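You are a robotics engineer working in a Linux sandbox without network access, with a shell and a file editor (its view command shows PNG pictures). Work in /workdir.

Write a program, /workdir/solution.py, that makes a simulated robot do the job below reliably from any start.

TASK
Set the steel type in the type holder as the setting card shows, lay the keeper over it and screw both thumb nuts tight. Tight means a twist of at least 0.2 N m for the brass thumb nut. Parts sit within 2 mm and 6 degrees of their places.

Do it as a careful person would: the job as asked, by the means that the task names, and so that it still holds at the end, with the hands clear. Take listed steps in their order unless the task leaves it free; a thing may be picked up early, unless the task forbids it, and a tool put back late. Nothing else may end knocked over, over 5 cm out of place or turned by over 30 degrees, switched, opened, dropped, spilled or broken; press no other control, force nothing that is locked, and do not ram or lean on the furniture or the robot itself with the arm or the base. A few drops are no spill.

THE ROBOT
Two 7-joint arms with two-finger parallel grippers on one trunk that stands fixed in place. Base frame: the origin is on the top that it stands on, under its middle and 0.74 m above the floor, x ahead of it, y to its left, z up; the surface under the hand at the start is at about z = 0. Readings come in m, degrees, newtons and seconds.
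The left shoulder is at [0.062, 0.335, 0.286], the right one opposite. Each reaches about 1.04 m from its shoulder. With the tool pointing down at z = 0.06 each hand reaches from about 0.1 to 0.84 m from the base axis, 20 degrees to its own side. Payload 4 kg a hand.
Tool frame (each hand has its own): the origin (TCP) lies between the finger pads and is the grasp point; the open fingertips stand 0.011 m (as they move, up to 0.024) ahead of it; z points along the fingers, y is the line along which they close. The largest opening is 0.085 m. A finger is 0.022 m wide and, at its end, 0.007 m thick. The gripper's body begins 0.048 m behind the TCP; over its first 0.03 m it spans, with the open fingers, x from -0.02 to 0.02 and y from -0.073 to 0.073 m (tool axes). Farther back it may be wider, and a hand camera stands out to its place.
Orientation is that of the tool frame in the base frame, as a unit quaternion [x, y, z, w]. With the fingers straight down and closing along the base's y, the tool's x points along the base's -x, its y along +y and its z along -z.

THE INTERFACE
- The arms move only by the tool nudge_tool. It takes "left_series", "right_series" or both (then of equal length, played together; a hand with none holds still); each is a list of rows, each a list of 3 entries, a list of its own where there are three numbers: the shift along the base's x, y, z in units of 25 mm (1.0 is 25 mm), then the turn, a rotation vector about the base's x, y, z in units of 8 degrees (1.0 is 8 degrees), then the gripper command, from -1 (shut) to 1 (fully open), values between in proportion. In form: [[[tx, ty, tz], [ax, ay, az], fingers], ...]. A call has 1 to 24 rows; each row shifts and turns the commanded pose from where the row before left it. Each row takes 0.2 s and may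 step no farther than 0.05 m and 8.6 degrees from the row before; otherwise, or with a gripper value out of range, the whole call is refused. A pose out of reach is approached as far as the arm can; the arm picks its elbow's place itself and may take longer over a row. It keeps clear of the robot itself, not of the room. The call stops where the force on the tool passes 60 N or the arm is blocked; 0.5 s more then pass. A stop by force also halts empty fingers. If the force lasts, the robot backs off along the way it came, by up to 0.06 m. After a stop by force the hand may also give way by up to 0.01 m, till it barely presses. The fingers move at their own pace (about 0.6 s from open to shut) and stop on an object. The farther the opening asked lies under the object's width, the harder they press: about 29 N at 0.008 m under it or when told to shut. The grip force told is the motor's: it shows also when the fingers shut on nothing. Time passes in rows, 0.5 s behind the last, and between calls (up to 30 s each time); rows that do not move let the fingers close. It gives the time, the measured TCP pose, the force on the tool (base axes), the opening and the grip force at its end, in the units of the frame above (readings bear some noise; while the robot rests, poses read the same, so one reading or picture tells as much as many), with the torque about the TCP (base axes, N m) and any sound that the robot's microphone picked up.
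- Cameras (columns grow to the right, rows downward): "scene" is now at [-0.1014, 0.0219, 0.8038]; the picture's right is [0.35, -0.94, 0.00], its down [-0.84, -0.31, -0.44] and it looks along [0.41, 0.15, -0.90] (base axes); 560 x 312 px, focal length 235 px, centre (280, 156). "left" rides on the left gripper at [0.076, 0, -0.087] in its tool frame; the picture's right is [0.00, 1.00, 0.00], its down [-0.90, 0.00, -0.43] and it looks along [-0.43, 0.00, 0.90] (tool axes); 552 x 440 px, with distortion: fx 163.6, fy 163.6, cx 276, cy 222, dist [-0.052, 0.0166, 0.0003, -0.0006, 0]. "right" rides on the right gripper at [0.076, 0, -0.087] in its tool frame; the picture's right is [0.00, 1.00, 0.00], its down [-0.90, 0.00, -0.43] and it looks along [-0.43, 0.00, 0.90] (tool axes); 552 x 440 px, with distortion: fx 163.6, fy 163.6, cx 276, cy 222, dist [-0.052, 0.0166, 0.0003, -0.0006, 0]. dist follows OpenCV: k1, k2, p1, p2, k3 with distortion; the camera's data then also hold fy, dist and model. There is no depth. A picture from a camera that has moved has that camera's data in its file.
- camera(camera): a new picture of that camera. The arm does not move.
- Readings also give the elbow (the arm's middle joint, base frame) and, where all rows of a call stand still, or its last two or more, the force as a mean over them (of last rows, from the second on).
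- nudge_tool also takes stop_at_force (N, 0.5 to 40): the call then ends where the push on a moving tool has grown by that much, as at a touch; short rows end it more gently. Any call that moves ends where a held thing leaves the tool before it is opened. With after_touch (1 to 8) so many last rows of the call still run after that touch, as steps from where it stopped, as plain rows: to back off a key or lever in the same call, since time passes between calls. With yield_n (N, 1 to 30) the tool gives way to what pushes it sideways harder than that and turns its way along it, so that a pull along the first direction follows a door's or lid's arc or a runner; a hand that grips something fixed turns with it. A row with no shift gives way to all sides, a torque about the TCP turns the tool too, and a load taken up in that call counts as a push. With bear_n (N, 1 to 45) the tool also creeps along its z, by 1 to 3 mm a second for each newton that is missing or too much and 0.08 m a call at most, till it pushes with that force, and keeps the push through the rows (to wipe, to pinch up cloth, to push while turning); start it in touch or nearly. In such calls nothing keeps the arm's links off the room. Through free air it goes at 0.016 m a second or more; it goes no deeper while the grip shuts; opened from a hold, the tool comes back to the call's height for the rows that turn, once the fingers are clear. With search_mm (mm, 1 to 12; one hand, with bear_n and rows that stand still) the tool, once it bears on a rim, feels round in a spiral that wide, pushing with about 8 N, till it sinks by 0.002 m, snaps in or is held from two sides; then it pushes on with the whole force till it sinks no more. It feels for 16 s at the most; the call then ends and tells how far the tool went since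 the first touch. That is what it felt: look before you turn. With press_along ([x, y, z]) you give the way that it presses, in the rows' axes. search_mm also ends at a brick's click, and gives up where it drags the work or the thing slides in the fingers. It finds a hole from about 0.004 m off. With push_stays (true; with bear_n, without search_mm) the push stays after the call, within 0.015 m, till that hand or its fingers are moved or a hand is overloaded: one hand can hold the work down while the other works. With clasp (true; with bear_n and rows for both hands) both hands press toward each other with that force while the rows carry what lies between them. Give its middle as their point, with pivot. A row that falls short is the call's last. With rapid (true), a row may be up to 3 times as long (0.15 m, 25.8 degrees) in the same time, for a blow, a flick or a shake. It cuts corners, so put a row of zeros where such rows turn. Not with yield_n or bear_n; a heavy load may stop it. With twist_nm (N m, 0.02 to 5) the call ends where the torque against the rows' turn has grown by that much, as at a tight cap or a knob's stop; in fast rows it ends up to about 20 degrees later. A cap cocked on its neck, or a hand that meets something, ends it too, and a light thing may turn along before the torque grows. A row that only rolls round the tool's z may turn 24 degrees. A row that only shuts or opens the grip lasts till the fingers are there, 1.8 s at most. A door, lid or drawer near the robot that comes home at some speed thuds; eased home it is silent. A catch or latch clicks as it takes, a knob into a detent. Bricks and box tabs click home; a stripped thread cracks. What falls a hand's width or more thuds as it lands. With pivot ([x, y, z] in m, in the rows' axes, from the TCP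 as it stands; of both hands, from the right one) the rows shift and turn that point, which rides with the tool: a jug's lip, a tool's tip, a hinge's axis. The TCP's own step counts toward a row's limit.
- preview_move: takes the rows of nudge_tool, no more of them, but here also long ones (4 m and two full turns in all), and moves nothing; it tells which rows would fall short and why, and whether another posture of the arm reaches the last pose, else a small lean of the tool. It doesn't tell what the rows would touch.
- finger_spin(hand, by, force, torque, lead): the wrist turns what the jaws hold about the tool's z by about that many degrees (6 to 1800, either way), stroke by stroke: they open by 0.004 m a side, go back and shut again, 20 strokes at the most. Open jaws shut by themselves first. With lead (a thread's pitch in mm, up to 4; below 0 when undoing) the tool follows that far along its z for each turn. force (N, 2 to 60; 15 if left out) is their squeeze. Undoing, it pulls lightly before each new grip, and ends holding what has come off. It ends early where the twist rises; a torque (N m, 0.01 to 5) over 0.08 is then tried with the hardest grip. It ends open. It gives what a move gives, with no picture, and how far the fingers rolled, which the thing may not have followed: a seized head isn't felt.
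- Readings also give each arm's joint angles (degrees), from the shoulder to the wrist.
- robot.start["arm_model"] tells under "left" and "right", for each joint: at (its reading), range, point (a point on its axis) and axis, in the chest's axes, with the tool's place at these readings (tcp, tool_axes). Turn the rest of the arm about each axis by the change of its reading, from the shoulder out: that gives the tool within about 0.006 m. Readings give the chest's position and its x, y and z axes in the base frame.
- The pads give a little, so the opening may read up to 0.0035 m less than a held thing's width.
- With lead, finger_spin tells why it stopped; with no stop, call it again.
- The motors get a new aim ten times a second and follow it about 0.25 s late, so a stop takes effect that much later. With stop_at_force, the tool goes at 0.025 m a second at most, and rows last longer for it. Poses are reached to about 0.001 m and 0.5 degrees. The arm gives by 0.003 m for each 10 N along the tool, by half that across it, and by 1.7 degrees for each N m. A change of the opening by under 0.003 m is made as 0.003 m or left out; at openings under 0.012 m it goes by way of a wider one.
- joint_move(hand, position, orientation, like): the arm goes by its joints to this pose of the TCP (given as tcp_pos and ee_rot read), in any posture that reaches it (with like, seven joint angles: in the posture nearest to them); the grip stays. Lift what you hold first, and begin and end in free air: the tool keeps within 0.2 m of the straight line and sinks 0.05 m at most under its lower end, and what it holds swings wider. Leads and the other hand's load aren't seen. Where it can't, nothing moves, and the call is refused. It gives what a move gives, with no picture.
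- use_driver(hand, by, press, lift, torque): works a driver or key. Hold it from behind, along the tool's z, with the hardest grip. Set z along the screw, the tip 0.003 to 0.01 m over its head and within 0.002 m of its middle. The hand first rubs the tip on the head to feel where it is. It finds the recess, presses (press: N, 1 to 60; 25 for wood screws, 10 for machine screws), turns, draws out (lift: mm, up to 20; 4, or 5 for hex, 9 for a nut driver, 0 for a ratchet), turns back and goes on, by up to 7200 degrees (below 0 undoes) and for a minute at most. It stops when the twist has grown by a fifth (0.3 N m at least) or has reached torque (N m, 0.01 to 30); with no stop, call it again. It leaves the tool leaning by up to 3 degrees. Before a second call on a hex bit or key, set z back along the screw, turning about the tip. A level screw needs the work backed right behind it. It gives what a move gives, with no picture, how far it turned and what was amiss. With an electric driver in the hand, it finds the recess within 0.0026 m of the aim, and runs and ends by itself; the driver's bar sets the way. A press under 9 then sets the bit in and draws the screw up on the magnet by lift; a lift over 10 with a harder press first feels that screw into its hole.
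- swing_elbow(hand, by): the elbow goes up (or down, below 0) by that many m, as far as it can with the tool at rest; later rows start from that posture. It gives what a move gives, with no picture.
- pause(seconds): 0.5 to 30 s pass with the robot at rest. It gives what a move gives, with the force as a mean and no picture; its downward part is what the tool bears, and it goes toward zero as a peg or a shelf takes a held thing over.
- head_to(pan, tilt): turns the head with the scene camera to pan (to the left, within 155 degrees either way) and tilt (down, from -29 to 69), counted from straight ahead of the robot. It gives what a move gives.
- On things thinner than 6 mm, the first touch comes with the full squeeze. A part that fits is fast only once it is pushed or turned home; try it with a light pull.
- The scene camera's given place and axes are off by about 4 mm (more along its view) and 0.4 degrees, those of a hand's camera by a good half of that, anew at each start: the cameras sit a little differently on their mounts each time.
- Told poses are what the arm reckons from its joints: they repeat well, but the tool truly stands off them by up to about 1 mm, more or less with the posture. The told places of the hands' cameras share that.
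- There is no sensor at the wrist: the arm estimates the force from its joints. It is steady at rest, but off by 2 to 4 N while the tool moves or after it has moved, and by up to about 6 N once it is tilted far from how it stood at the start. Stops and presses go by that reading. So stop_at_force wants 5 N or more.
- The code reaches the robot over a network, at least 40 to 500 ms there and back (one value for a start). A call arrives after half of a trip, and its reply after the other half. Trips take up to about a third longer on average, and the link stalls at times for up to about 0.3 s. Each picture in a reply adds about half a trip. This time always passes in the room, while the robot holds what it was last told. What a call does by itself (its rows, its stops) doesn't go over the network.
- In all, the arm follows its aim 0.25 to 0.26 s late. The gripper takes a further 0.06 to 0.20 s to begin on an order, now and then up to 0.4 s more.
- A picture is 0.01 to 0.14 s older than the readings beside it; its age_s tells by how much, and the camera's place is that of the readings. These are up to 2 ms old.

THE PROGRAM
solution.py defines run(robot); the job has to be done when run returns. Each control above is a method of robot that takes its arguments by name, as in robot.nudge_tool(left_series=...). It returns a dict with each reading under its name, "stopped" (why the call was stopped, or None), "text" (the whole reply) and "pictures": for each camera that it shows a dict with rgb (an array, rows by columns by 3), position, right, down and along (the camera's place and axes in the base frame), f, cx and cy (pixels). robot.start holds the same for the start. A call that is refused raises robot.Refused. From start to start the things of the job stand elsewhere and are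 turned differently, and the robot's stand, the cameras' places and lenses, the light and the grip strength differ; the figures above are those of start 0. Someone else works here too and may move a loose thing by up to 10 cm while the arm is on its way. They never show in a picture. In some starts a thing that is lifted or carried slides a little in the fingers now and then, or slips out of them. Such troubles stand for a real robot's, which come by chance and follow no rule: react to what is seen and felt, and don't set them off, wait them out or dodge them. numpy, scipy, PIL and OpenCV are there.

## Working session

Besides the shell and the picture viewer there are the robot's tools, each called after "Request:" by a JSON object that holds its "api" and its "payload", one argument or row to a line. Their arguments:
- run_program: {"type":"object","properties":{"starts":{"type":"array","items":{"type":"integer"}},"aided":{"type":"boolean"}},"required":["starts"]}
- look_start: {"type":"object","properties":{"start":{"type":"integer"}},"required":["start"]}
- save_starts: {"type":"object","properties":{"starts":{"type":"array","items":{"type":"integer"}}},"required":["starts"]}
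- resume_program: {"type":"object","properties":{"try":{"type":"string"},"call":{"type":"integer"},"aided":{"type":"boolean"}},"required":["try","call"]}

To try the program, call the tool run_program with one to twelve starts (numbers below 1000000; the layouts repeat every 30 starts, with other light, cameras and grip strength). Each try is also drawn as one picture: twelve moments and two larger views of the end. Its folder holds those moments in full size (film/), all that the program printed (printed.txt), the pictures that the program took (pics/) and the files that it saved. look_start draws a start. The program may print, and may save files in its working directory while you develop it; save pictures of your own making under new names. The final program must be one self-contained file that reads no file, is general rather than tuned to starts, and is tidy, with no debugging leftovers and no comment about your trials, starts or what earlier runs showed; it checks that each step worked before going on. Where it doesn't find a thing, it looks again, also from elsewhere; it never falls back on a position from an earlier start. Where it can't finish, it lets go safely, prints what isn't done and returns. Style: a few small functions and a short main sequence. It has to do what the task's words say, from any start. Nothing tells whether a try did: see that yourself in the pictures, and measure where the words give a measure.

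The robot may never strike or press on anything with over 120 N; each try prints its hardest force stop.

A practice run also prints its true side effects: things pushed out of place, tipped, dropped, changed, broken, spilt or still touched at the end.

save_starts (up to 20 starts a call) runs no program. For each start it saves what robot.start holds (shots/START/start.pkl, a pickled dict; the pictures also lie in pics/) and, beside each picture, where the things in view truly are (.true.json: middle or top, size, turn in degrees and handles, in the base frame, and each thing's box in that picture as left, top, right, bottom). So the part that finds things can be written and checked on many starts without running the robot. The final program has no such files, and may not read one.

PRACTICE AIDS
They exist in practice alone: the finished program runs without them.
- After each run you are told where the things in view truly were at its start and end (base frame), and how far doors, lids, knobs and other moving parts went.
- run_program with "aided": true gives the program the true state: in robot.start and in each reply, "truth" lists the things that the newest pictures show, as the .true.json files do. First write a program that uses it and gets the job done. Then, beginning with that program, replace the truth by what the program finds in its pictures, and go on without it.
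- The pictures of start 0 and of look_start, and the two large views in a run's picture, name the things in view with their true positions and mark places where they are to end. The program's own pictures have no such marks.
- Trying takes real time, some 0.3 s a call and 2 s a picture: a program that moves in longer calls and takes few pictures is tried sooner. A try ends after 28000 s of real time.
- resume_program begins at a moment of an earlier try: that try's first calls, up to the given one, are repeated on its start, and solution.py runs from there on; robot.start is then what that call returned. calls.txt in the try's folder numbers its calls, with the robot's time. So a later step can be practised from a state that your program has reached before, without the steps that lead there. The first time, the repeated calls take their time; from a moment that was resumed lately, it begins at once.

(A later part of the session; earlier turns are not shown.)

```bash
cd /workdir && cat src/rescue.py; cat src/devlog.py; cat src/probe.py src/nuttest.py; cat ed.py
```

```text
# ---------------------------------------------------------------- parts that have fallen
# A border is an array of rows, each of four vectors: a point on an edge, the direction in which the
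# picture gets brighter there, and the normals of the faces that must be seen and not seen for that.

Solid = namedtuple("Solid", "metal contrast alike filling border")


def prism_border(corners, low, high, ends=(-1, 1), gap=0.004):
    """The border of an upright prism with these corners (anticlockwise), as it shows against a brighter ground."""
    corners = np.c_[corners, np.zeros(len(corners))]
    sides = np.roll(corners, -1, axis=0) - corners
    normals, rows = unit(np.cross(sides, UP)), []
    for corner, side, normal, earlier in zip(corners, sides, normals, np.roll(normals, 1, axis=0)):
        edges = [(corner + low * UP, (high - low) * UP, earlier)]
        edges += [(corner + (high if end > 0 else low) * UP, side, end * UP) for end in ends]
        for start, edge, other in edges:
            count = max(1, round(norm(edge) / gap))
            for point in start + (np.arange(count)[:, None] + 0.5) / count * edge:
                rows += [[point, unit(normal + other), *faces] for faces in ((normal, other), (other, normal))]
    return np.array(rows)


def box_border(width, depth, *heights, **options):
    return prism_border(np.array([[1, 1], [-1, 1], [-1, -1], [1, -1]]) * [width / 2, depth / 2], *heights, **options)


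def label_border():
    """The border of the pale label on the front of a type."""
    front = frame([0, -TYPE.size[1] / 2, 0.0215], Rotation.from_euler("x", 90, degrees=True).as_matrix())
    return np.array([[place_points(front, row[:3]), -front[:3, :3] @ row[3:], front[:3, 2], -front[:3, 2]]
                     for row in rectangle(0.0086, 0.0086, 0, corner=0.001)[::2]])


def filling(shape, cell, is_solid):
    points = voxels(shape.size, cell).reshape(-1, 3) + shape.size * UP / 2
    return points[is_solid(*abs(points.T))]


SOLIDS = {
    TYPE: Solid("steel", "unlike_steel", {TYPE: 0.0, HOLE: 0.5},
                filling(TYPE, 0.003, lambda x, y, z: (z < 0.028) | (y < 0.0063)),
                np.r_[box_border(0.012, 0.017, 0, 0.028), box_border(0.012, 0.0126, 0.028, 0.038, [1]),
                      label_border()]),
    NUT: Solid("brass", "blue", {NUT: 0.0, KEEPER: 0.5},
               filling(NUT, 0.0035, lambda x, y, z: np.hypot(x, y) < np.where(z < 0.006, 0.009, 0.013)),
               prism_border(circle(0.0137, 0, 16)[:, :2], 0.006, 0.016, gap=0.006)),
    KEEPER: Solid("brass", "blue", {NUT: 0.0},
                  filling(KEEPER, 0.005, lambda x, y, z: (x > 0.082) | (y > 0.007)),
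                  box_border(0.24, 0.034, 0, 0.005, gap=0.012))}


def look_round(bench, place, radius, nearest, slant):
    """Pictures of the surroundings of a place, from above and from four sides."""
    ring = place + circle(radius, 0, 6)[:, :3]
    ways = [UP] + [unit(UP + slant * out) for out in circle(1, 0, 4)[:, 3:] @ spin(bench.chance.uniform(0, 90))]
    return [view for toward in ways for view in bench.views(ring, toward, nearest, 1)]


def pixel_weights(view, things, alike):
    """How much each pixel counts: less if it shows one of these things, whose shapes look alike."""
    weights = np.ones_like(view.light)
    for thing in sorted(things, key=lambda thing: -alike[thing.shape]):
        top = thing.corners(0.001)
        pixels = view.project(np.r_[top, top - thing.where[:3, 2] * thing.shape.size[2]])
        cv2.fillConvexPoly(weights, cv2.convexHull(pixels.round().astype(np.int32)), alike[thing.shape])
    return weights


def in_sight(view, points, things):
    """Which points lie in a picture and not behind these things."""
    clear = view.shows(view.project(points))
    for thing in things:
        below = (thing.corners()[:, 2].max() - points[..., 2:]) / (view.origin[2] - points[..., 2:])
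        clear &= (below[..., 0] < 0) | (thing.distance(points + (view.origin - points) * below) > 0.001)
    return clear


def pixel_values(channel, pixels):
    return map_coordinates(channel, np.moveaxis(pixels[..., ::-1], -1, 0), order=1)


class Space:
    """The space over a place on the bench as some pictures show it, into which a part can be fitted."""

    def __init__(self, bench, views, part, place, reach, cell):
        self.views, self.size, self.solid, self.cell = views, part.shape.size, SOLIDS[part.shape], cell
        self.points = voxels([2 * reach, 2 * reach, 0.084], cell) + [*place[:2], 0.036]
        holes = [Thing(HOLE, frame((mouth - seat[2, 3]) * UP) @ seat) for seat, mouth in bench.seats]
        near = [other for other in bench.others(part) + holes if other.distance(place) < 1.5 * reach + 0.04]
        alike = [other for other in near if other.shape in self.solid.alike]
        unlike = [other for other in near if other not in alike + holes]
        self.masks = [pixel_weights(view, alike, self.solid.alike) for view in views]
        self.values = np.mean([
            in_sight(view, self.points, unlike) * pixel_values(mask * (2.5 * getattr(view, self.solid.metal) - 1.5),
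                                                               view.project(self.points))
            for view, mask in zip(views, self.masks)], axis=0)
        to_robot = norm(self.points[..., None, :2] - COLUMNS[:, :2], axis=-1) - COLUMNS[:, 2]
        taken = (self.points[..., 2] < 0) | (to_robot.min(-1) < 0.035)
        for other in near:
            if other.shape in (HOLDER, BLOCK, HOLE):
                taken[other.distance(self.points) < (0 if other.shape is HOLE else -0.002)] = other.shape is not HOLE
        self.values[taken] = -1

    def filled(self, frames, blur):
        """For each frame, how well the shape's inside is of its metal."""
        own = self.solid.filling - self.size * UP / 2
        inside = frames[:, None, :3, 3] + own @ frames[:, :3, :3].transpose(0, 2, 1)
        cells = np.moveaxis(inside - self.points[0, 0, 0], -1, 0) / self.cell
        return map_coordinates(gaussian_filter(self.values, blur / self.cell), cells, order=1, cval=-1).mean(1)

    def bordered(self, frames, blur):
        """For each frame, how clearly the shape's border shows."""
        point, way, seen, unseen = np.moveaxis(np.einsum("nij,bkj->nbki", frames[:, :3, :3], self.solid.border), 2, 0)
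        point, total = point + (frames[:, :3, 3] - frames[:, :3, 2] * self.size[2] / 2)[:, None], 0
        for view, mask in zip(self.views, self.masks):
            toward = unit(view.origin - point)
            which, row = np.nonzero((np.sum(toward * seen, -1) > 0.1) & (np.sum(toward * unseen, -1) < 0.1))
            across = (0.001 + blur) * way[which, row]
            dim, bright = view.project(point[which, row] - across), view.project(point[which, row] + across)
            rise = np.subtract(*(pixel_values(getattr(view, self.solid.contrast), at) for at in (bright, dim)))
            weight = view.shows(dim) * pixel_values(mask, dim)
            total += np.bincount(which, weight * (np.tanh(rise / 0.3) - 0.25), len(frames))
        return 8 * total / len(self.views) / len(self.solid.border)

    def fit(self, frames, steps, level=False):
        """Improve guesses of the middle frame by ever smaller random changes; returns the best score and frame."""
        chance, size = np.random.default_rng(0), self.size
        for step in steps:
            scores = self.filled(frames, 0.3 * step) + self.bordered(frames, 0.4 * step)
            frames = frames[np.argsort(-scores)[:25].repeat(10)]
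            by = chance.normal(size=(len(frames), 6)) * step * (np.arange(len(frames)) % 10 > 0)[:, None]
            turn = by[:, 3:] / np.sqrt(size @ size - size ** 2) * (abs(frames[:, 2, :3]) if level else 1)
            frames[:, :3, 3] += np.einsum("nij,nj->ni", frames[:, :3, :3], by[:, :3] * np.sqrt(size / size.min()) / 2)
            frames[:, :3, :3] = frames[:, :3, :3] @ Rotation.from_rotvec(turn).as_matrix()
        return scores.max(), frames[0]

    def finds(self, count):
        """Fits at the places that are most of the metal, the best first."""
        blurred, found = gaussian_filter(self.values, 0.003 / self.cell), []
        for _ in range(count):
            peak = self.points[np.unravel_index(blurred.argmax(), blurred.shape)]
            blurred[norm((self.points - peak)[..., :2], axis=-1) < 0.022] = -1
            starts = np.array([frame(peak, turn) for turn in Rotation.random(1000, 0).as_matrix()])
            found.append(self.fit(starts, np.geomspace(0.012, 0.001, 14)))
        return sorted(found, key=lambda fit: -fit[0])

    def refine(self, middle):
        """The best fit among the ways up in which the shape looks much the same; a low and level one is likelier."""
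        upmost = middle[:3, abs(middle[2, :3]).argmax()]
        levelling = Rotation.align_vectors([UP * upmost[2]], [upmost])[0].as_matrix()
        ways = Rotation.from_euler("ZX", [[turn, flip] for turn in range(0, 360, 90) for flip in (0, 180)], True)
        fits = []
        for axes, level in ((middle[:3, :3], False), (levelling @ middle[:3, :3], True)):
            for way in ways.as_matrix():
                score, found = self.fit(frame(middle[:3, 3], axes @ way)[None], np.geomspace(.006, .0003, 10), level)
                fits.append((score + 0.12 * level - 10 * found[2, 3], found))
        return max(fits, key=lambda fit: fit[0])[1]


def find_standing(bench, views, piece, place):
    """The frame, its last one or a free seat near a place, in which pictures from several sides show a type's glyph."""
    others = [other for other in bench.others(piece) if other.shape is TYPE]
    for where in [piece.where] + [seat for seat, _ in bench.seats]:
        if norm((where[:3, 3] - place) * FLAT) < 0.04 and not any(other.bears(Thing(TYPE, where)) for other in others):
            if sum(find_glyph(view, piece.glyph, where, 0.0025)[0] > SAME_GLYPH for view in views) >= 0.6 * len(views):
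                return where
    return None


def settle(bench, views, part, middle):
    """A part's frame from the fit of its middle, with what is known of how such a part can lie."""
    shape, others = part.shape, bench.others(part)
    on_stud = shape is NUT and any(other.shape is POST and other.bears(Thing(shape, middle)) for other in others)
    if middle[2, 2] < 0 and (shape is KEEPER or on_stud):
        middle = moved(middle, [0, 0, 2 * WAIST[shape] - shape.size[2], 180, 0, 0])
    found = Thing(shape, moved(middle, -shape.size * UP / 2))
    if found.upright and shape is not TYPE:
        found.where = align(views, shape.edge, shape.outline, found.where, [0.002, 0.002, 0.003, 0, 0, 1])[0]
    sunk = [other.corners()[0, 2] - found.lowest for other in others if other.bears(found)] + [-found.lowest]
    return frame(max([0.0] + [depth for depth in sunk if depth < 0.004]) * UP) @ found.where


def look_closely(bench, part, place):
    """Look for a part at a place from close by, twice if in doubt, and note its frame; returns whether it is there."""
    shape, views, reach = part.shape, [], part.shape.size.max() / 2 + 0.025
    for least in (0.85, 0.5):
        views += look_round(bench, place, reach - 0.01, 0.125, 0.9)
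        if len(views) < 3:
            continue
        standing = find_standing(bench, views, part, place) if shape is TYPE else None
        if standing is not None:
            part.where = standing
            return True
        space = Space(bench, views, part, place, reach + 0.01, 0.0025 if shape is KEEPER else 0.0015)
        middle = space.refine(space.finds(3)[0][1])
        scores = np.r_[space.bordered(middle[None], 0), space.filled(middle[None], 0)]
        if scores.min() < 0.12 or np.max(abs(middle[:2, 3] - place[:2])) > reach - 0.005:
            break
        if scores.min() > 0.2 and scores.sum() > least:
            part.where = settle(bench, views, part, middle)
            return True
    return False


def look_for(bench, part):
    """Find out where and which way up a part lies, in ever wider circles round where it last was."""
    for base in [bench.holder] + bench.blocks:
        if base.distance(part.middle) < 0.15 or base is bench.holder:
            with suppress(Trouble):       # the part may hide it
                locate(bench, base)
    last = part.middle * FLAT
    if look_closely(bench, part, last + min(part.middle[2], 0.03) * UP):
        return
    for place in last + np.r_[[[0, 0, 0]], circle(0.16, 0, 5)[:, :3]]:
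        views = look_round(bench, place, 0.12, 0.2, 0.5)
        finds = Space(bench, views, part, place, part.shape.size.max() / 2 + 0.13, 0.003).finds(8) if views else []
        if any(score > 0.5 and look_closely(bench, part, middle[:3, 3]) for score, middle in finds[:2]):
            return
    raise Trouble(f"a {part.shape.name} has fallen and is not to be found")


# ======================= development only =======================
import pickle, time, traceback, sys
np.set_printoptions(precision=2, suppress=True, linewidth=220)
T0 = time.time(); LOG = []; SHOTS = []; DEV = dict(truth=[], bench=None, clock=0)
def say(*a): LOG.append(f"[{DEV['clock']:.0f}s {time.time()-T0:.0f}] " + ' '.join(str(x) for x in a))
def mm(v): return np.round(np.asarray(v) * 1000, 1).tolist()
class Proxy:
    def __init__(self, robot): self._r = robot; self.n = 0
    def __getattr__(self, name):
        f = getattr(self._r, name)
        if name in ('start', 'Refused'): return f
        def call(**k):
            r = f(**k); self.n += 1
            DEV['clock'] = r.get('clock', DEV['clock'])
            if name == 'camera': DEV['truth'] = r.get('truth') or []
            if r.get('stopped'): say('    #', self.n, name, 'STOP', r['stopped'][:110])
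            if name == 'finger_spin': say('    #', self.n, 'spin', mm(r[k['hand'] + '_tcp_pos']), r[k['hand'] + '_width'], [l for l in r['text'].split('\n') if 'rolled' in l or 'twist' in l or 'turn' in l][:3])
            if name == 'preview_move' and 'fall short' in r['text']: say('    preview:', r['text'][:300].replace('\n', ' | '))
            if name == 'nudge_tool': DEV['last'] = r
            if r.get('sound') or r.get('sounds'): say('    #', self.n, 'SOUND', r.get('sound') or r.get('sounds'))
            return r
        return call
KEY = {'holder': 'type holder', 'keeper': 'keeper', 'nut': 'thumb nut', 'type': ' type', 'type block': 'block'}
def true_of(shape, where):
    c = place_points(where, shape.size * UP / 2)
    T = [t for t in DEV['truth'] if (t['name'].endswith(' type') if shape is TYPE else KEY[shape.name] in t['name'] and 'leaflet' not in t['name'])]
    if not T: return None
    t = min(T, key=lambda t: norm(np.array(t['centre']) - c))
    return t if norm(np.array(t['centre']) - c) < .035 else None
def err(shape, where):
    t = true_of(shape, where)
    if t is None: return 'n/a'
    d = place_points(where, shape.size * UP / 2) - t['centre']
    return f"{t['name']} err {mm(d[:2] if shape is HOLDER else d)} yaw {wrap(heading(where) - t.get('yaw', 0)):.1f} tilt {t.get('tilt')}"
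def tilt(where): return round(float(np.degrees(np.arccos(np.clip(where[2, 2], -1, 1)))), 1)
def hook(name, after=None, before=None, owner=None):
    old = getattr(owner, name) if owner else globals()[name]
    def new(*a, **k):
        if before: before(*a, **k)
        r = old(*a, **k)
        if after: after(r, *a, **k)
        return r
    setattr(owner, name, new) if owner else globals().__setitem__(name, new)
def _look(v, arm):
    v.index = len(SHOTS)
    SHOTS.append(dict(tag=sys._getframe(2).f_code.co_name + '/' + sys._getframe(3).f_code.co_name, side=arm.side, pic=v.data, tcp=arm.read('tcp_pos'), rot=arm.read('ee_rot'), width=v.opening, q=arm.read('joint angles'), truth=DEV['truth'], pose=arm.pose, mount=arm.lens.mount.copy(), mat=arm.lens.mat, call=arm.robot.n))
hook('look', _look, owner=Arm)
hook('__init__', lambda r, b, robot: DEV.update(bench=b), owner=Bench)
hook('take_stock', lambda r, b, v: say('stock', r, r and [(t.shape.name, mm(t.place[:2]), round(heading(t.where))) for t in b.things], r and ('card', mm(b.card[:2, 3]), round(heading(b.card)))))
hook('calibrate', lambda r, b, arm: say('calibrated', arm.side, arm.lens.mount * [1e3, 1e3, 1e3, 1, 1, 1, 100], err(HOLDER, b.holder.where), 'shot', len(SHOTS)))
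hook('find_again', lambda r, b, t, v, *a: say('find_again', t.shape.name, r, err(t.shape, t.where), 'shot', v[0].index))
hook('read_glyphs', lambda r, v, b: say('read_glyphs', r is not None, 'shot', v.index))
def _assign(r, cost):
    L = -cost; rest = np.delete(L, r[1], axis=1)
    say('likeness', L[r], 'best spare', rest.max(1) if rest.size else None)
hook('linear_sum_assignment', _assign)
hook('approach', lambda r, b, ways: say('== call', b.robot.n, b.in_work.shape.name, r and (r.arm.side, 'pick', r.pick, 'place', r.place, 'goal', mm(r.goal[:3, 3]), 'cost', round(r.cost), 'of', len(ways), 'q', np.round(r.arm.read('joint angles')).astype(int).tolist())))
hook('confirm', lambda r, v, part: say('  confirm', None if r is None else (mm(r[:3, 3] - part.place), err(part.shape, r)), 'shot', v.index))
hook('grasp', lambda r, part, way: say('  picked w', way.arm.width))
def _pre_aim(b, arm, base, seat): DEV['held'] = arm.held
def _aim(_, b, arm, base, seat):
    held, r, part = DEV['held'], arm.held, arm.part
    say('  aim shot', len(SHOTS) - 1, 'change', mm(r[:3, 3] - held[:3, 3]), Rotation.from_matrix(r[:3, :3] @ held[:3, :3].T).as_rotvec(degrees=True), '| held', err(part.shape, arm.tool @ r), '| base', err(base.shape, base.where), 'z', mm(base.place[2]))
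hook('take_aim', _aim, _pre_aim)
hook('keeper_is_seated', lambda r, b: say('  seated', r, mm(place_points(inv(b.holder.where), b.keeper.place)), tilt(b.keeper.where), err(KEEPER, b.keeper.where), err(HOLDER, b.holder.where)))
hook('tighten', lambda r, arm: say('  tighten', r, mm(arm.pose[2])))
hook('wring', lambda r, arm, grip, roll: say('  wrung'))
hook('look_closely', lambda r, b, part, place: say('  closely at', mm(place), r, 'shot', len(SHOTS)))
hook('refine', lambda r, S, m: say('  refined', mm(r[:3, 3]), 'up', r[2, :3], 'border', S.bordered(r[None], 0), 'filled', S.filled(r[None], 0), 'views', len(S.views)), owner=Space)
hook('finds', lambda r, S, n: say('  finds', [(round(float(s), 2), mm(m[:3, 3])) for s, m in r[:3]]), owner=Space)
hook('put_down', lambda r, arm, spots: say('  put down', arm.pose))
hook('feel_round', lambda r, arm: say('  SEARCHED to', mm(arm.load_height)), owner=Arm)
hook('look_for', lambda r, b, part: say('LOOKED FOR', part.shape.name, mm(part.place), 'tilt', tilt(part.where), err(part.shape, part.where)))
def _before_feel(arm, z, *a, **k):
    if not DEV.get('aided') or not DEV.get('probe', False): return
    part, held = arm.part, arm.held; arm.look(); t = true_of(part.shape, arm.tool @ held); h = [x for x in DEV['truth'] if x['name'] == 'type holder']
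    if t and h:
        H = flat_frame(*h[0]['centre'][:2], 0, h[0]['yaw']); c = place_points(inv(H), t['centre'])
        c[0] -= {TYPE: (np.round(c[0] / .016 - .5) + .5) * .016, KEEPER: 0, NUT: .105 * np.sign(c[0])}[part.shape]
        e = arm.tool @ held; axis = H[:3, :3].T @ e[:3, 2] * part.shape.size[2] / 2
        cam = H[:3, :3].T @ arm.tool[:3, 0]
        say('  HOVER', part.shape.name, 'centre', mm(c), 'foot', mm(c - axis), 'tilt', t['tilt'], 'est', tilt(e), 'yaw', round(wrap(t['yaw'] - h[0]['yaw']), 1), 'cam', np.round(cam[:2], 1).tolist(), 'zerr', mm(place_points(e, part.shape.size * UP / 2)[2] - t['centre'][2]))
hook('feel_down', lambda r, arm, z, *a, **k: say('  felt to', mm(arm.load_height), 'F', arm.read('ft_force')), _before_feel, owner=Arm)
_fg = find_glyph
def find_glyph(view, glyph, where, reach):
    r = _fg(view, glyph, where, reach); who = sys._getframe(1).f_code.co_name
    if who not in ('<listcomp>', '<genexpr>', 'read_block'): say('     glyph', who, round(r[0], 2), mm((inv(where) @ r[1])[:2, 3]), err(TYPE, r[1]) if 'check' in who else '')
    return r
hook('find_foot', lambda r, v, where: say('     foot', round(r[0], 2), mm(place_points(inv(where), r[2]) - r[1])))
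_al = align
def align(views, channel, outline, where, spread, *a, **k):
    r = _al(views, channel, outline, where, spread, *a, **k)
    say('     align', sys._getframe(3 if sys._getframe(1).f_code.co_name == '<dictcomp>' else 1).f_code.co_name, round(r[1], 2), mm((inv(where) @ r[0])[:3, 3]), Rotation.from_matrix((inv(where) @ r[0])[:3, :3]).as_rotvec(degrees=True))
    return r
def _played(r, arm, rows, **k):
    if not r and not arm.reply['stopped']:
        say('    SHORT', arm.side, sys._getframe(3).f_code.co_name, sys._getframe(4).f_code.co_name, 'rows', len(rows), 'pose', arm.pose, 'q', arm.read('joint angles'), 'elbow', arm.read('elbow'), [l for l in arm.reply['text'].split('\n') if not l.startswith(('left_', 'right_', 'chest', 'head', 'clock'))])
hook('play', _played, owner=Arm)
_ti = Trouble.__init__
Trouble.__init__ = lambda self, *a: (say('TROUBLE', *a, 'call', DEV['bench'].robot.n), _ti(self, *a))[1]
_run = run
def run(robot):
    DEV['aided'] = bool(robot.start.get('truth'))
    try: _run(Proxy(robot))
    except Exception:
        say(traceback.format_exc()); print(traceback.format_exc()[-600:])
    finally:
        say('end'); pickle.dump(SHOTS, open('shots.pkl', 'wb')); open('log.txt', 'w').write('\n'.join(LOG) + '\n')

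SHOULDER_BULGE = 0.0
def run(robot):
    b = Bench(robot); out = []; rng = np.random.default_rng(int(robot.start['left_tcp_pos'][0] * 1e4))
    for arm in b.arms: arm.rise_to(0.31, 0.04)
    for arm in b.arms: arm.park()
    for arm, other in (b.arms, b.arms[::-1]):
        print(other.side, 'parked', other.read('joint angles'), other.read('elbow'))
        s = -arm.sign
        arm.travel(arm.from_polar(arm.to_polar(np.array([0.33, s * 0.12, 0.12, 0, 0])) * [1, 1, 1, 0, 1]))
        n = 0
        while n < 350:
            pose = np.array([rng.uniform(.08, .36), s * rng.uniform(.08, .55), rng.choice([.05, .11, .2]), rng.uniform(-180, 180), rng.uniform(-36, 36)])
            room = arm.room(pose)[0]
            if np.delete(room, 7).min() < 0.003 or not -0.02 < room[7] < 0.06: continue
            way = arm.route(arm.pose, pose)
            if way is None: continue
            way = way[np.unique(np.linspace(0, len(way) - 1, 12).round().astype(int))]
            try: text = robot.preview_move(**{f"{arm.side}_series": arm.rows(way, 10.0, 360.0)})['text']
            except robot.Refused: continue
            out.append((arm.side, pose, way, text)); n += 1
        arm.park()
    pickle.dump(out, open('probe.pkl', 'wb'))

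def choose_type(bench): pass
def set_line(bench): pass
hook('spin_nut', lambda r, arm, by: say('   spun', r, [k for k in arm.reply if not k.startswith(('left_', 'right_'))]))
def sub(path, old, new):
    path='/workdir/src/'+path+'.py' if '/' not in path else path
    s=open(path).read(); assert s.count(old)==1,(path,old,s.count(old)); open(path,'w').write(s.replace(old,new))
```

```bash
cd /workdir && cat src/things.py src/bench.py; cat tmp/w1.py
```

```text
# ---------------------------------------------------------------- things on the bench
# A thing's frame lies under its middle; x runs along it, y to its back, z up.

class Shape:
    """What a kind of thing looks like: its size, its top edge and the channels that show it."""

    def __init__(self, name, size, outline, colour="golden", edge="yellow", yaws=range(-180, 0, 3),
                 least=0.55, fit=0.52):
        self.name, self.size, self.outline = name, np.array(size), outline
        self.colour, self.edge, self.yaws = colour, edge, yaws
        self.least, self.fit = least, fit      # how much of its colour and of its outline must be seen
        self.inside = outline[:, :2] - 0.005 * outline[:, 3:5]
        self.outside = outline[:, :2] + 0.009 * outline[:, 3:5]


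class Thing:
    def __init__(self, shape, where, glyph=None):
        self.shape, self.where, self.glyph = shape, where, glyph

    @property
    def place(self):
        return self.where[:3, 3]

    @property
    def middle(self):
        return place_points(self.where, self.shape.size * UP / 2)

    @property
    def upright(self):
        return self.where[2, 2] > 0.99

    @property
    def lowest(self):
        return place_points(self.where, np.r_[self.shape.outline[:, :3], self.shape.outline[:, :3] * FLAT])[:, 2].min()

    def corners(self, border=0.0):
        width, depth, height = self.shape.size + [2 * border, 2 * border, 0]
        return place_points(self.where, [[x * width / 2, y * depth / 2, height] for x in (-1, 1) for y in (-1, 1)])

    def distance(self, points):
        """How far points are from the thing's bounding box, drawn down to the bench."""
        x, y, z = np.moveaxis(place_points(inv(self.where), points), -1, 0)
        return np.max(np.stack([abs(x), abs(y), z], -1) - self.shape.size * [0.5, 0.5, 1], axis=-1)

    def bears(self, other):
        """Whether another thing's middle is over this one."""
        return self.distance(np.r_[other.middle[:2], self.middle[2]]) < 0


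def turned(thing, direction, onto):
    """A thing's frame, turned about its middle so that one direction falls on another."""
    turn = Rotation.align_vectors([onto], [direction])[0].as_matrix()
    return frame(thing.middle, turn) @ frame(-thing.middle) @ thing.where


def holder_outline():
    """The holder's top edge but for the middle of its ends, which the studs' bosses may hide."""
    sides = rectangle(0.245, 0.056, 0.0228)
    ends = [[x * 0.1225, y * v, 0.0228, x, 0, 0] for x in (-1, 1) for y in (-1, 1) for v in np.linspace(.017, .025, 6)]
    return np.r_[sides[sides[:, 4] != 0], ends]


def keeper_outline():
    """The keeper's top edge, in which the ends count as much as the long sides."""
    edge = rectangle(0.24, 0.034, 0.005, corner=0.006)
    return np.repeat(edge, np.where(edge[:, 3], 3, 1), axis=0)


HOLDER = Shape("holder", (0.245, 0.056, 0.0228), holder_outline(), "pale", "warm", fit=0.8)
BLOCK = Shape("type block", (0.135, 0.1, 0.015), rectangle(0.135, 0.1, 0.015), edge="warm", least=0.36, fit=0.7)
KEEPER = Shape("keeper", (0.24, 0.034, 0.005), keeper_outline())
NUT = Shape("nut", (0.027, 0.027, 0.016), circle(0.0135, 0.016), yaws=[0])
TYPE = Shape("type", (0.012, 0.017, 0.038), rectangle(0.012, 0.017, 0.038))
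BOARD = Shape("board", (0.42, 0.3, 0.0), rectangle(0.42, 0.3, 0.0), "pale", yaws=range(-130, -49, 2), least=0.88)
BOARD.inside = np.array([[u, 0.01] for u in np.linspace(-0.2, 0.2, 40)])       # a board is found by its foot
BOARD.outside = np.r_[BOARD.inside - [0, 0.02], [[-0.222, 0.002], [0.222, 0.002]] * 4]
BOARD_FACE = moved(np.eye(4), [0, 0, 0, 60, 0, 0])
POST, REST_PLATE, REST_BAR, HOLE = (Shape(name, size, rectangle(*size)) for name, size in (
    ("stud", (0.02, 0.02, 0.053)), ("keeper rest", (0.2, 0.044, 0.006)), ("keeper rest", (0.012, 0.044, 0.0178)),
    ("slot", (0.013, 0.018, 0.0))))

SLOTS = [[u, 0.03, 0.006] for u in (-.032, 0, .032)] + [[u, -0.03, 0.006] for u in (-.048, -.016, .016, .048)]
POCKETS = [[(i - 4.5) * 0.016, 0, 0.008] for i in range(10)]
STUDS = [[-0.105, 0, 0.053], [0.105, 0, 0.053]]
KEEPER_ON_REST, KEEPER_SEATED = 0.0178, 0.0365


def footprint(views, shape, centre, size, cell):
    """Maps of where the shape's colour stands and where the mat shows: 1 yes, -1 no, 0 unseen.

    The steeper a picture looks down on a place, the more it counts there.
    """
    planes = [frame(centre + z * UP) for z in (0, shape.size[2])]
    own = mat = count = 0
    for view in views:
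        (low, seen), (high, seen_too) = (view.rectify(shape.colour, plane, *size, cell) for plane in planes)
        seen = (seen & seen_too) * unit(view.origin - centre - lattice(*size, cell))[..., 2] ** 6
        own += seen * (2 * np.minimum(low, high) - 1)
        mat += seen * (2 * np.maximum(*(view.rectify("mat", plane, *size, cell)[0] for plane in planes)) - 1)
        count += seen
    return own / (count + 1e-6), mat / (count + 1e-6)


def search(views, shape, centre, size, count=1, cell=0.004):
    """The frames at which a shape stands out from the mat in an area, the clearest first."""
    own, mat = footprint(views, shape, centre, size, cell)
    half = int(norm(shape.outside, axis=1).max() / cell) + 1

    def share(values, points, yaw):
        columns, rows = np.round(points @ spin(yaw)[:2, :2].T / cell).astype(int).T
        kernel = np.zeros((2 * half + 1, 2 * half + 1), np.float32)
        np.add.at(kernel, (half - rows, half + columns), 1 / len(points))
        return ramp(cv2.filter2D(values.astype(np.float32), -1, kernel, borderType=cv2.BORDER_CONSTANT), -0.2, 1)

    scores = np.sqrt([share(own, shape.inside, yaw) * share(mat, shape.outside, yaw) for yaw in shape.yaws])
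    places, best, found = lattice(*size, cell) + centre, cv2.GaussianBlur(scores.max(0), (3, 3), 0.6), []
    for _ in range(count):
        at = np.unravel_index(best.argmax(), best.shape)
        yaw = shape.yaws[gaussian_filter1d(scores[:, at[0], at[1]], 0.6).argmax()]
        if best[at] > shape.least:
            found.append(flat_frame(*places[at], yaw))
        best[norm(places - places[at], axis=-1) < 1.3 * half * cell] = -1
    return found


# ---------------------------------------------------------------- finding things

MIDDLE, AREA = np.array([0.33, 0.0, 0.0]), (0.66, 1.36)      # the part of the bench within the arms' reach
FLAT_SPREAD = [0.005, 0.005, 0, 0, 0, 3]


def varied(poses, apart=40):
    """Those of the poses whose yaw differs well from that of all earlier ones."""
    chosen = []
    while len(poses):
        chosen.append(poses[0])
        poses = poses[abs(wrap(poses[:, 3] - poses[0, 3])) > apart]
    return chosen


class Bench:
    """The two arms, of which one works at a time, and what is known of the things before them."""

    def __init__(self, robot):
        self.robot = robot
        self.arms = [Arm(robot, side) for side in ("left", "right")]
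        self.busy = self.card = self.holder = self.keeper = self.clutter = self.in_work = None
        self.blocks, self.rest, self.nuts, self.line, self.spare = [], [], [], [], []
        self.to_screw = None      # pairs of a nut and its stud
        self.chance = np.random.default_rng(0)

    @property
    def things(self):
        return [self.holder, self.keeper] + self.blocks + self.nuts + self.line + self.spare

    @property
    def seats(self):
        """The frames of all slots and pockets for type, each with the height of its mouth."""
        return [(moved(base.where, seat), base.shape.size[2]) for base in self.blocks + [self.holder]
                for seat in (SLOTS if base.shape is BLOCK else POCKETS)]

    def others(self, part):
        """All that stands on the bench apart from one part."""
        posts = [Thing(POST, moved(self.holder.where, stud * FLAT)) for stud in STUDS]
        return [thing for thing in self.things if thing is not part] + self.rest + posts

    def take_up(self, part):
        """Begin work on a part: the arms have to keep clear of all else."""
        self.in_work = part
        tops = [place_points(other.where, voxels(other.shape.size, 0.005).reshape(-1, 3))
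                for other in self.others(part)]
        for arm in self.arms:
            arm.clutter = cKDTree(np.vstack([self.clutter] + tops)[:, :2])

    def use(self, arm):
        if self.busy and (self.busy is not arm or arm.bent_back):
            self.busy.park()
        self.busy = arm
        if self.holder is not None and not arm.lens.calibrated:
            calibrate(self, arm)

    def views(self, points, toward=UP, nearest=0.15, count=3):
        """Pictures of these points, taken one by one from different places, the best first."""
        around = Rotation.align_vectors([toward], [UP])[0].apply(np.r_[circle(0.06, 0, 6), circle(0.12, 0, 6)][:, :3])
        for offsets in (np.zeros((1, 3)), around):
            options = [(pose[2] + 0.03 * (arm is not self.busy) + 0.02 * rank, arm, pose) for arm in self.arms
                       for rank, pose in enumerate(varied(arm.viewpoints(points, toward, nearest, offsets=offsets)))]
            for _, arm, pose in sorted(options, key=lambda option: option[0])[:4]:
                self.use(arm)
                if arm.try_travel(pose):
                    yield arm.look()
                    count -= 1
                    if not count:
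                        return

    def shift(self, thing, where):
        """Note a thing's new frame; what stands in or on it has gone along."""
        change = where @ inv(thing.where)
        for other in self.things:
            if thing.shape in (HOLDER, BLOCK) and other is not thing and thing.bears(other):
                other.where = change @ other.where
        thing.where = where


def survey(bench):
    """Look over the bench from above the boards till everything is found."""
    for arm in bench.arms:
        arm.rise_to(OVER_BOARDS, 0.04)
    for arm in bench.arms:
        arm.park()
    views = []
    for bearing, turn, lean in ((-30, -140, 12), (5, -140, 12), (-52, -128, 5), (-15, -100, 20)):
        for arm in bench.arms:
            bench.use(arm)
            if arm.try_travel(arm.from_polar([bearing * arm.sign, 0.42, OVER_BOARDS, turn * arm.sign, lean])):
                views.append(arm.look())
        if views and take_stock(bench, views):
            return
    raise Trouble("the card, the holder, the keeper, two type blocks and two nuts were not all found")


def take_stock(bench, views):
    def best(shape, count, z=0.0, area=AREA):
        return [Thing(shape, where) for where in search(views, shape, MIDDLE + z * UP, area, count)]

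    boards = best(BOARD, 2, area=(0.75, 1.8))
    holder, keeper, blocks = best(HOLDER, 1), best(KEEPER, 1, KEEPER_ON_REST), best(BLOCK, 2)
    nuts = [nut for nut in best(NUT, 6) if not any(other.bears(nut) for other in blocks + keeper)]
    likeness = [max(find_row(view, board.where)[0] for view in views) for board in boards]
    if not (holder and keeper and len(blocks) == 2 and len(nuts) >= 2 and max(likeness, default=0) > 0.15):
        return False
    (bench.holder,), (bench.keeper,), bench.blocks, bench.nuts = holder, keeper, blocks, nuts[:2]
    bench.card = boards[int(np.argmax(likeness))].where
    mat = cv2.medianBlur(footprint(views, NUT, MIDDLE, AREA, 0.005)[1].astype(np.float32), 3)
    bench.clutter = lattice(*AREA, 0.005)[mat < 0.2] + MIDDLE
    under = moved(bench.keeper.where, -KEEPER_ON_REST * UP)
    bench.rest = [Thing(REST_PLATE, under)] + [Thing(REST_BAR, moved(under, [x, 0, 0])) for x in (-0.07, 0.07)]
    face = lattice(BOARD.size[0] + 0.04, BOARD.size[1], 0.01).reshape(-1, 3) + [0, BOARD.size[1] / 2, 0]
    for arm in bench.arms:
        arm.boards = cKDTree(np.vstack([place_points(board.where @ BOARD_FACE, face) for board in boards]))
    return True


def find_again(bench, thing, views, reach=0.13):
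    """Search pictures for a thing near where it was; returns whether it was found."""
    shape = thing.shape
    rivals = [other for other in bench.things if other is not thing and other.shape.colour == shape.colour
              and other.shape is not TYPE and other.upright]
    side = 2 * reach + shape.size[0] + 0.03
    for where in search(views, shape, thing.place, (side, side), 3, 0.003):
        if not any(other.bears(Thing(shape, where)) for other in rivals):
            if abs(wrap(heading(where) - heading(thing.where))) > 90:
                where = moved(where, [0, 0, 0, 0, 0, 180])
            where, fit = align(views, shape.edge, shape.outline, where, FLAT_SPREAD)
            if fit > shape.fit:
                bench.shift(thing, where)
                return True
    return False


def locate(bench, thing):
    """Look at a thing from above, and farther round if it is not there; returns the picture."""
    for border, reach in ((0.01, 0.05), (0.1, 0.13)):
        for view in bench.views(thing.corners(border), count=2):
            if find_again(bench, thing, [view], reach):
                return view
    raise Trouble(f"the {thing.shape.name} is not to be found")


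def calibrate(bench, arm):
    """Learn how a hand's camera is mounted by seeing the holder from several sides."""
    for nearest in (0.15, 0.22):
        offsets = lattice(0.25, 0.15, 0.05).reshape(-1, 3) @ bench.holder.where[:3, :3].T
        poses = varied(arm.viewpoints(bench.holder.corners(0.012), nearest=nearest, offsets=offsets))[:6]
        views = [arm.look() for pose in sorted(poses, key=lambda pose: arm.to_polar(pose)[3]) if arm.try_travel(pose)]
        if not views:
            return
        where, fit = bench.holder.where, 0.0
        for reach in (8.0, 3.0):
            where, fit = align(views, "warm", HOLDER.outline, where, [.01, .01, 0, 0, 0, 3], reach, calibrate=True)
        if fit > 0.7:
            bench.shift(bench.holder, where)
            arm.lens.calibrated = True
            return
        arm.lens.mount = np.zeros(7)
        find_again(bench, bench.holder, views[-1:])
    raise Trouble(f"the {arm.side} camera does not show the holder clearly")


def read_card(bench):
    """The glyphs for the pockets, from left to right."""
    row = moved(bench.card @ BOARD_FACE, [0, ROW_HEIGHT, 0])
    corners = place_points(row, [[u, v, 0] for u in np.linspace(-0.21, 0.21, 7) for v in (-0.04, 0.04)])
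    for view in bench.views(corners, place_points(row, unit(np.array([0, 0.4, 1]))) - row[:3, 3], 0.2, count=5):
        glyphs = read_glyphs(view, bench.card)
        if glyphs:
            return glyphs
    raise Trouble("the setting card cannot be read")


def read_block(view, block, glyphs):
    """For each slot of a block, the likeness and frame of its type, taken for each of the glyphs."""
    both_ways = [[[find_glyph(view, glyph, moved(where, slot), 0.0025) for glyph in glyphs] for slot in SLOTS]
                 for where in (block.where, moved(block.where, [0, 0, 0, 0, 0, 180]))]
    return max(both_ways, key=lambda slots: sum(max(found[0] for found in slot) for slot in slots))


def choose_type(bench):
    """Find the piece of type for each glyph on the card; the spare pieces are noted as things, too."""
    glyphs = read_card(bench)
    for attempt in range(3):
        slots = []
        for block in bench.blocks:
            for view in bench.views(block.corners(0.012) + 0.025 * UP, nearest=0.125 + 0.01 * attempt):
                if find_again(bench, block, [view]):
                    slots += read_block(view, block, glyphs)
                    break
            else:
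                locate(bench, block)
        likeness = np.array([[found[0] for found in slot] for slot in slots]).reshape(-1, len(glyphs))
        wanted, chosen = linear_sum_assignment(-likeness.T)
        if len(slots) == 2 * len(SLOTS) and likeness[chosen, wanted].min() > SAME_GLYPH:
            bench.line = [Thing(TYPE, slots[slot][i][1], glyphs[i]) for i, slot in zip(wanted, chosen)]
            bench.spare = [Thing(TYPE, max(slot, key=lambda found: found[0])[1])
                           for i, slot in enumerate(slots) if i not in chosen]
            return
    raise Trouble("the type that the card asks for is not all to be found")
import glob, re, sys
from collections import Counter
tot=Counter()
for pat in sys.argv[1:]:
  for f in sorted(glob.glob(pat+'/log.txt')):
    seq=[]
    L=open(f).read().split('\n')
    for i,l in enumerate(L):
        m=re.search(r"spin \[.*?, ([\d.]+)\] ([\d.]+) \['fingers rolled: (-?[\d.]+)'(.*)",l)
        if m:
            seq.append(f"{float(m[3]):.0f}{'!' if 'stopped' in m[4] else ''}")
            if 'wrung' in L[i-1] or 'wrung' in L[i-2]: tot['ok' if 'stopped' in m[4] and float(m[3])<45 else 'late' if 'stopped' in m[4] else 'none']+=1
        elif 'wrung' in l: seq.append('W')
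        elif ' tighten ' in l: seq.append('T|' if 'True' in l else 'F|')
    print(f[5:-8],' '.join(seq))
print(tot)
```

```bash
cd /workdir && grep -nE "TROUBLE|SHORT|LOOKED|== call|spin|wrung|tighten|left the tool" runs/058_start333/log.txt | tail -60 | cut -c1-230; ls runs/058_start333; tail -5 runs/063*/printed.txt | cut -c1-300
```

```text
621:[4051s 3899]     SHORT right try_travel views rows 84 pose [  0.24  -0.23   0.09 -15.08   7.72] q [-30.9  48.4 -82.7 139.1  54.8  53.3  73. ] elbow [ 0.32 -0.5   0.57] []
634:[4214s 4038] LOOKED FOR nut [172.0, -316.4, 41.1] tilt 0.0 brass thumb nut err [-1.0, 0.6, 0.1] yaw 69.3 tilt 0
637:[4238s 4054] == call 2089 nut None
638:[4238s 4054] TROUBLE the thumb nut on its stud cannot be reached call 2089
649:[4387s 4195] LOOKED FOR nut [171.7, -316.6, 41.3] tilt 0.0 brass thumb nut err [-1.3, 0.4, 0.3] yaw 2.2 tilt 0
650:[4387s 4195] == call 2164 nut None
651:[4387s 4195] TROUBLE the thumb nut on its stud cannot be reached call 2164
662:[4540s 4340] LOOKED FOR nut [171.7, -316.6, 41.2] tilt 0.0 brass thumb nut err [-1.3, 0.4, 0.2] yaw -16.7 tilt 0
663:[4540s 4340] == call 2233 nut None
664:[4540s 4340] TROUBLE the thumb nut on its stud cannot be reached call 2233
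669:[4598s 4378]     SHORT left try_travel views rows 42 pose [  0.49   0.2    0.23 160.19  -0.94] q [ -0.6  26.  -25.9  90.9  12.1  66.8  -8.1] elbow [0.24 0.34 0.66] []
676:[4761s 4523] LOOKED FOR nut [172.0, -316.7, 40.9] tilt 0.0 brass thumb nut err [-1.0, 0.3, -0.1] yaw -44.7 tilt 0
677:[4761s 4523] == call 2321 nut None
678:[4761s 4523] TROUBLE the thumb nut on its stud cannot be reached call 2321
683:[4839s 4575]     SHORT left try_travel travel rows 45 pose [   0.17    0.74    0.3  -105.27    0.07] q [-50.3  16.9  33.6  89.5  -9.5  76.3  10.3] elbow [0.14 0.43 0.69] []
693:[4924s 4674] LOOKED FOR nut [171.9, -316.4, 40.9] tilt 0.0 brass thumb nut err [-1.1, 0.6, -0.1] yaw -27.5 tilt 0
694:[4924s 4674] == call 2401 nut None
695:[4924s 4674] TROUBLE the thumb nut on its stud cannot be reached call 2401
706:[5056s 4803] LOOKED FOR nut [171.8, -316.6, 41.1] tilt 0.0 brass thumb nut err [-1.2, 0.4, 0.1] yaw -130.0 tilt 0
707:[5056s 4803] == call 2467 nut None
708:[5056s 4803] TROUBLE the thumb nut on its stud cannot be reached call 2467
716:[5243s 4951]     SHORT right try_travel travel rows 58 pose [  0.29  -0.65   0.27 147.71   1.29] q [-106.1   41.5  -89.4   96.9   41.7   83.   -20.3] elbow [-0.03 -0.59  0.61] []
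721:[5262s 4984] LOOKED FOR nut [172.3, -317.1, 40.9] tilt 0.0 brass thumb nut err [-0.7, -0.1, -0.1] yaw 155.3 tilt 0
724:[5262s 4996] == call 2558 nut None
725:[5262s 4996] TROUBLE the thumb nut on its stud cannot be reached call 2558
726:[5289s 5001]     SHORT left try_travel views rows 11 pose [  0.13  -0.18   0.09 150.12   7.57] q [ 70.9  41.1 -24.5  95.1  31.4  46.7 -81.3] elbow [0.16 0.07 0.6 ] []
740:[5416s 5133] LOOKED FOR nut [171.6, -316.6, 41.1] tilt 0.0 brass thumb nut err [-1.4, 0.4, 0.1] yaw -120.3 tilt 0
741:[5416s 5133] == call 2631 nut None
742:[5416s 5133] TROUBLE the thumb nut on its stud cannot be reached call 2631
756:[5569s 5279] LOOKED FOR nut [171.8, -316.7, 41.3] tilt 0.0 brass thumb nut err [-1.2, 0.3, 0.3] yaw 62.4 tilt 0
757:[5569s 5279] == call 2705 nut None
758:[5569s 5279] TROUBLE the thumb nut on its stud cannot be reached call 2705
763:[5644s 5329]     SHORT left try_travel travel rows 45 pose [   0.17    0.74    0.3  -104.95   -0.32] q [-91.   17.9 -21.4  87.    6.6  76.7  -6.1] elbow [0.05 0.46 0.69] []
771:[5739s 5429] LOOKED FOR nut [171.7, -316.7, 40.9] tilt 0.0 brass thumb nut err [-1.3, 0.3, -0.1] yaw -5.9 tilt 0
772:[5739s 5429] == call 2785 nut None
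773:[5739s 5429] TROUBLE the thumb nut on its stud cannot be reached call 2785
778:[5820s 5483]     SHORT right try_travel views rows 21 pose [ 0.24 -0.44  0.08 15.09  7.41] q [ -24.8   18.8   -0.5  142.3   11.6   25.1 -151.3] elbow [ 0.18 -0.39  0.68] []
781:[5960s 5593]     SHORT left try_travel views rows 40 pose [ 0.18 -0.25  0.11 90.32  0.41] q [ 56.7  56.9 -48.8  69.9  42.2  70.3 -15.5] elbow [0.26 0.04 0.52] []
786:[5962s 5615] LOOKED FOR nut [173.1, -316.7, 40.9] tilt 0.0 brass thumb nut err [0.1, 0.3, -0.1] yaw -114.5 tilt 0
791:[5962s 5627] == call 2881 nut None
792:[5962s 5627] TROUBLE the thumb nut on its stud cannot be reached call 2881
803:[6135s 5767] LOOKED FOR nut [171.8, -316.5, 41.1] tilt 0.0 brass thumb nut err [-1.2, 0.5, 0.1] yaw 100.5 tilt 0
804:[6135s 5767] == call 2957 nut None
805:[6135s 5767] TROUBLE the thumb nut on its stud cannot be reached call 2957
821:[6283s 5905] LOOKED FOR nut [171.5, -316.6, 41.1] tilt 0.0 brass thumb nut err [-1.5, 0.4, 0.1] yaw -33.6 tilt 0
822:[6283s 5905] == call 3032 nut None
823:[6283s 5905] TROUBLE the thumb nut on its stud cannot be reached call 3032
835:[6408s 6028] LOOKED FOR nut [171.8, -316.7, 41.2] tilt 0.0 brass thumb nut err [-1.2, 0.3, 0.2] yaw -109.8 tilt 0
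836:[6408s 6028] == call 3097 nut None
837:[6408s 6028] TROUBLE the thumb nut on its stud cannot be reached call 3097
846:[6499s 6105] LOOKED FOR nut [171.8, -316.8, 41.3] tilt 0.0 brass thumb nut err [-1.2, 0.2, 0.3] yaw -38.6 tilt 0
847:[6499s 6105] == call 3142 nut None
848:[6499s 6105] TROUBLE the thumb nut on its stud cannot be reached call 3142
859:[6652s 6246] LOOKED FOR nut [171.8, -316.5, 41.3] tilt 0.0 brass thumb nut err [-1.2, 0.5, 0.3] yaw 76.6 tilt 0
860:[6652s 6246] == call 3216 nut None
861:[6652s 6246] TROUBLE the thumb nut on its stud cannot be reached call 3216
869:[6798s 6362]     SHORT left try_travel travel rows 41 pose [   0.17    0.74    0.3  -105.69   -0.34] q [-94.3  18.6 -27.7  86.9   9.4  77.1  -8.6] elbow [0.04 0.46 0.69] []
874:[6805s 6387] LOOKED FOR nut [171.7, -316.6, 41.2] tilt 0.0 brass thumb nut err [-1.3, 0.4, 0.2] yaw 172.4 tilt 0
875:[6805s 6387] == call 3293 nut None
876:[6805s 6387] TROUBLE the thumb nut on its stud cannot be reached call 3293
calls.txt
film
film.png
log.txt
pics
printed.txt
shots.pkl
solution.py
2 deg/row; slip 144 load time 14.4 total 45 ['76', '76', '76'] [0.246, 0.236]
4 deg/row; slip 144 load time 7.2 total 38 ['76', '76', '76'] [0.246, 0.236]
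8 deg/row; slip 144 load time 3.6 total 35 ['76', '75', '75'] [0.246, 0.236]
24 deg/row; slip 144 load time 1.2000000000000002 total 32 ['75', '75', '75'] [0.246, 0.236]
1 deg/row; slip 144 load time 28.8 total 59 ['75', '75', '74'] [0.246, 0.236]
```

```bash
cd /workdir && python3 tmp/w1.py 'runs/058_*'; grep -E "felt to|spin|wrung|tighten" runs/058_start312/log.txt runs/058_start341/log.txt 2>/dev/null| tail -40 | cut -c1-260; ls runs | tail -30
```

```text
058_start183 1030 900 360 360 W 360 W 32! W 360 W 38! T| 870 900 360 W 164! W 171! W 241! W T|
058_start312 990 900 720 360 W 360 W 360 W F| -650 -720 -720 -720 -540 990 900 446! W 318! W 360 W 318! W 66! W 360 W T| 1010 900 360 49! W 360 W 42! T|
058_start313 1030 900 360 2! W 2! T| 990 900 312! W 2! T|
058_start324 990 900 281! W 2! T| 1010 900 256! W 2! T|
058_start328 980 900 284! W 2! T| 1030 900 255! W 312! W 329! W 2! T|
058_start333 1020 900 360 228! W 360 W 360 W 360 W T| 870 900 432!
058_start339 990 900 271! W 2! T| 1030 900 219! W 2! T|
058_start341 970 900 282! W 2! T| 1010 360 360 W 360 W 2! W 2! T|
058_start345 990 900 270! W 1! T| 1030 910 209! W 1! T|
058_start350 970 910 270! W 2! T| 1030 900 230! W 1! T|
058_start351 970 900 271! W 2! T| 1030 910 219! W 1! T|
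058_start355 980 900 270! W 2! T| 1030 910 218! W 1! T|
Counter({'ok': 22, 'none': 12, 'late': 8})
runs/058_start312/log.txt:[2505s 2572]     # 852 finger_spin STOP the twist at the wrist rose to the torque asked for
runs/058_start312/log.txt:[2505s 2572]     # 852 spin [245.2, 21.1, 70.9] 0.0421 ['fingers rolled: 42.0', 'stopped: the twist at the wrist rose to the torque asked for']
runs/058_start312/log.txt:[2505s 2572]   tighten True 70.9
runs/058_start341/log.txt:[213s 149]   felt to 14.1 F [-2.4 -1.7  0.9]
runs/058_start341/log.txt:[250s 179]   felt to 14.1 F [-0.1 -0.1  1. ]
runs/058_start341/log.txt:[289s 208]   felt to 14.0 F [-0.9  0.4  0.9]
runs/058_start341/log.txt:[328s 238]   felt to 13.7 F [0.2 0.5 0. ]
runs/058_start341/log.txt:[390s 280]   felt to 15.1 F [ 3.1 -0.5  2.7]
runs/058_start341/log.txt:[430s 311]   felt to 20.5 F [-0.2 -1.9  0.7]
runs/058_start341/log.txt:[470s 344]   felt to 20.9 F [ 0.6 -1.1  1.4]
runs/058_start341/log.txt:[513s 383]   felt to 16.2 F [ 1.2 -0.8  3.3]
runs/058_start341/log.txt:[550s 413]   felt to 16.7 F [ 0.6 -2.8  5.9]
runs/058_start341/log.txt:[584s 442]   felt to 16.1 F [-0.2 -2.7  3.8]
runs/058_start341/log.txt:[631s 481]   felt to 35.6 F [ 0.7 -0.6  3.9]
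runs/058_start341/log.txt:[852s 683]   felt to 0.9 F [-0.8  0.3  0.4]
runs/058_start341/log.txt:[962s 792]   felt to 0.0 F [-0.8 -2.6 -0.2]
runs/058_start341/log.txt:[1057s 866]   felt to 2.5 F [-1.6 -3.3  0.2]
runs/058_start341/log.txt:[1173s 952]   felt to 54.5 F [ 0.3 -2.2  1.1]
runs/058_start341/log.txt:[1241s 1015]     # 799 spin [245.5, 335.6, 74.8] 0.0416 ['fingers rolled: 970.0']
runs/058_start341/log.txt:[1312s 1083]     # 800 spin [245.7, 336.2, 70.9] 0.0416 ['fingers rolled: 900.0']
runs/058_start341/log.txt:[1352s 1129]     # 801 finger_spin STOP the twist at the wrist rose to the torque asked for
runs/058_start341/log.txt:[1352s 1129]     # 801 spin [245.7, 335.7, 71.2] 0.0416 ['fingers rolled: 282.0', 'stopped: the twist at the wrist rose to the torque asked for']
runs/058_start341/log.txt:[1375s 1155]   wrung
runs/058_start341/log.txt:[1387s 1170]     # 811 finger_spin STOP the twist at the wrist rose to the torque asked for
runs/058_start341/log.txt:[1387s 1170]     # 811 spin [240.9, 337.0, 69.3] 0.0416 ['fingers rolled: 2.0', 'stopped: the twist at the wrist rose to the torque asked for']
runs/058_start341/log.txt:[1387s 1170]   tighten True 69.3
runs/058_start341/log.txt:[1448s 1227]   felt to -0.2 F [-0.7  0.2  0.4]
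runs/058_start341/log.txt:[1504s 1276]   felt to 51.5 F [ 0.6 -0.1  2.6]
runs/058_start341/log.txt:[1588s 1385]     # 880 spin [249.3, 124.0, 70.2] 0.0413 ['fingers rolled: 1010.0']
runs/058_start341/log.txt:[1620s 1421]     # 881 spin [248.9, 123.3, 69.5] 0.0413 ['fingers rolled: 360.0']
runs/058_start341/log.txt:[1652s 1456]     # 882 spin [249.2, 123.6, 68.8] 0.0413 ['fingers rolled: 360.0']
runs/058_start341/log.txt:[1678s 1484]   wrung
runs/058_start341/log.txt:[1711s 1532]     # 893 spin [248.9, 123.3, 67.2] 0.0416 ['fingers rolled: 360.0']
runs/058_start341/log.txt:[1736s 1558]   wrung
runs/058_start341/log.txt:[1747s 1573]     # 904 finger_spin STOP the twist at the wrist rose to the torque asked for
runs/058_start341/log.txt:[1747s 1573]     # 904 spin [248.8, 123.1, 70.6] 0.0416 ['fingers rolled: 2.0', 'stopped: the twist at the wrist rose to the torque asked for']
runs/058_start341/log.txt:[1766s 1595]   wrung
runs/058_start341/log.txt:[1778s 1610]     # 914 finger_spin STOP the twist at the wrist rose to the torque asked for
runs/058_start341/log.txt:[1778s 1610]     # 914 spin [248.4, 123.4, 69.9] 0.0416 ['fingers rolled: 2.0', 'stopped: the twist at the wrist rose to the torque asked for']
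runs/058_start341/log.txt:[1778s 1610]   tighten True 69.9
053_start321
053_start322
053_start323
053_start324
053_start325
053_start327
053_start328
053_start329
053_start356
054_start324
055_start324
056_start324
057_start312
058_start183
058_start312
058_start313
058_start324
058_start328
058_start333
058_start339
058_start341
058_start345
058_start350
058_start351
058_start355
059_start312
060_start312
061_start312
062_start312
063_start312
```

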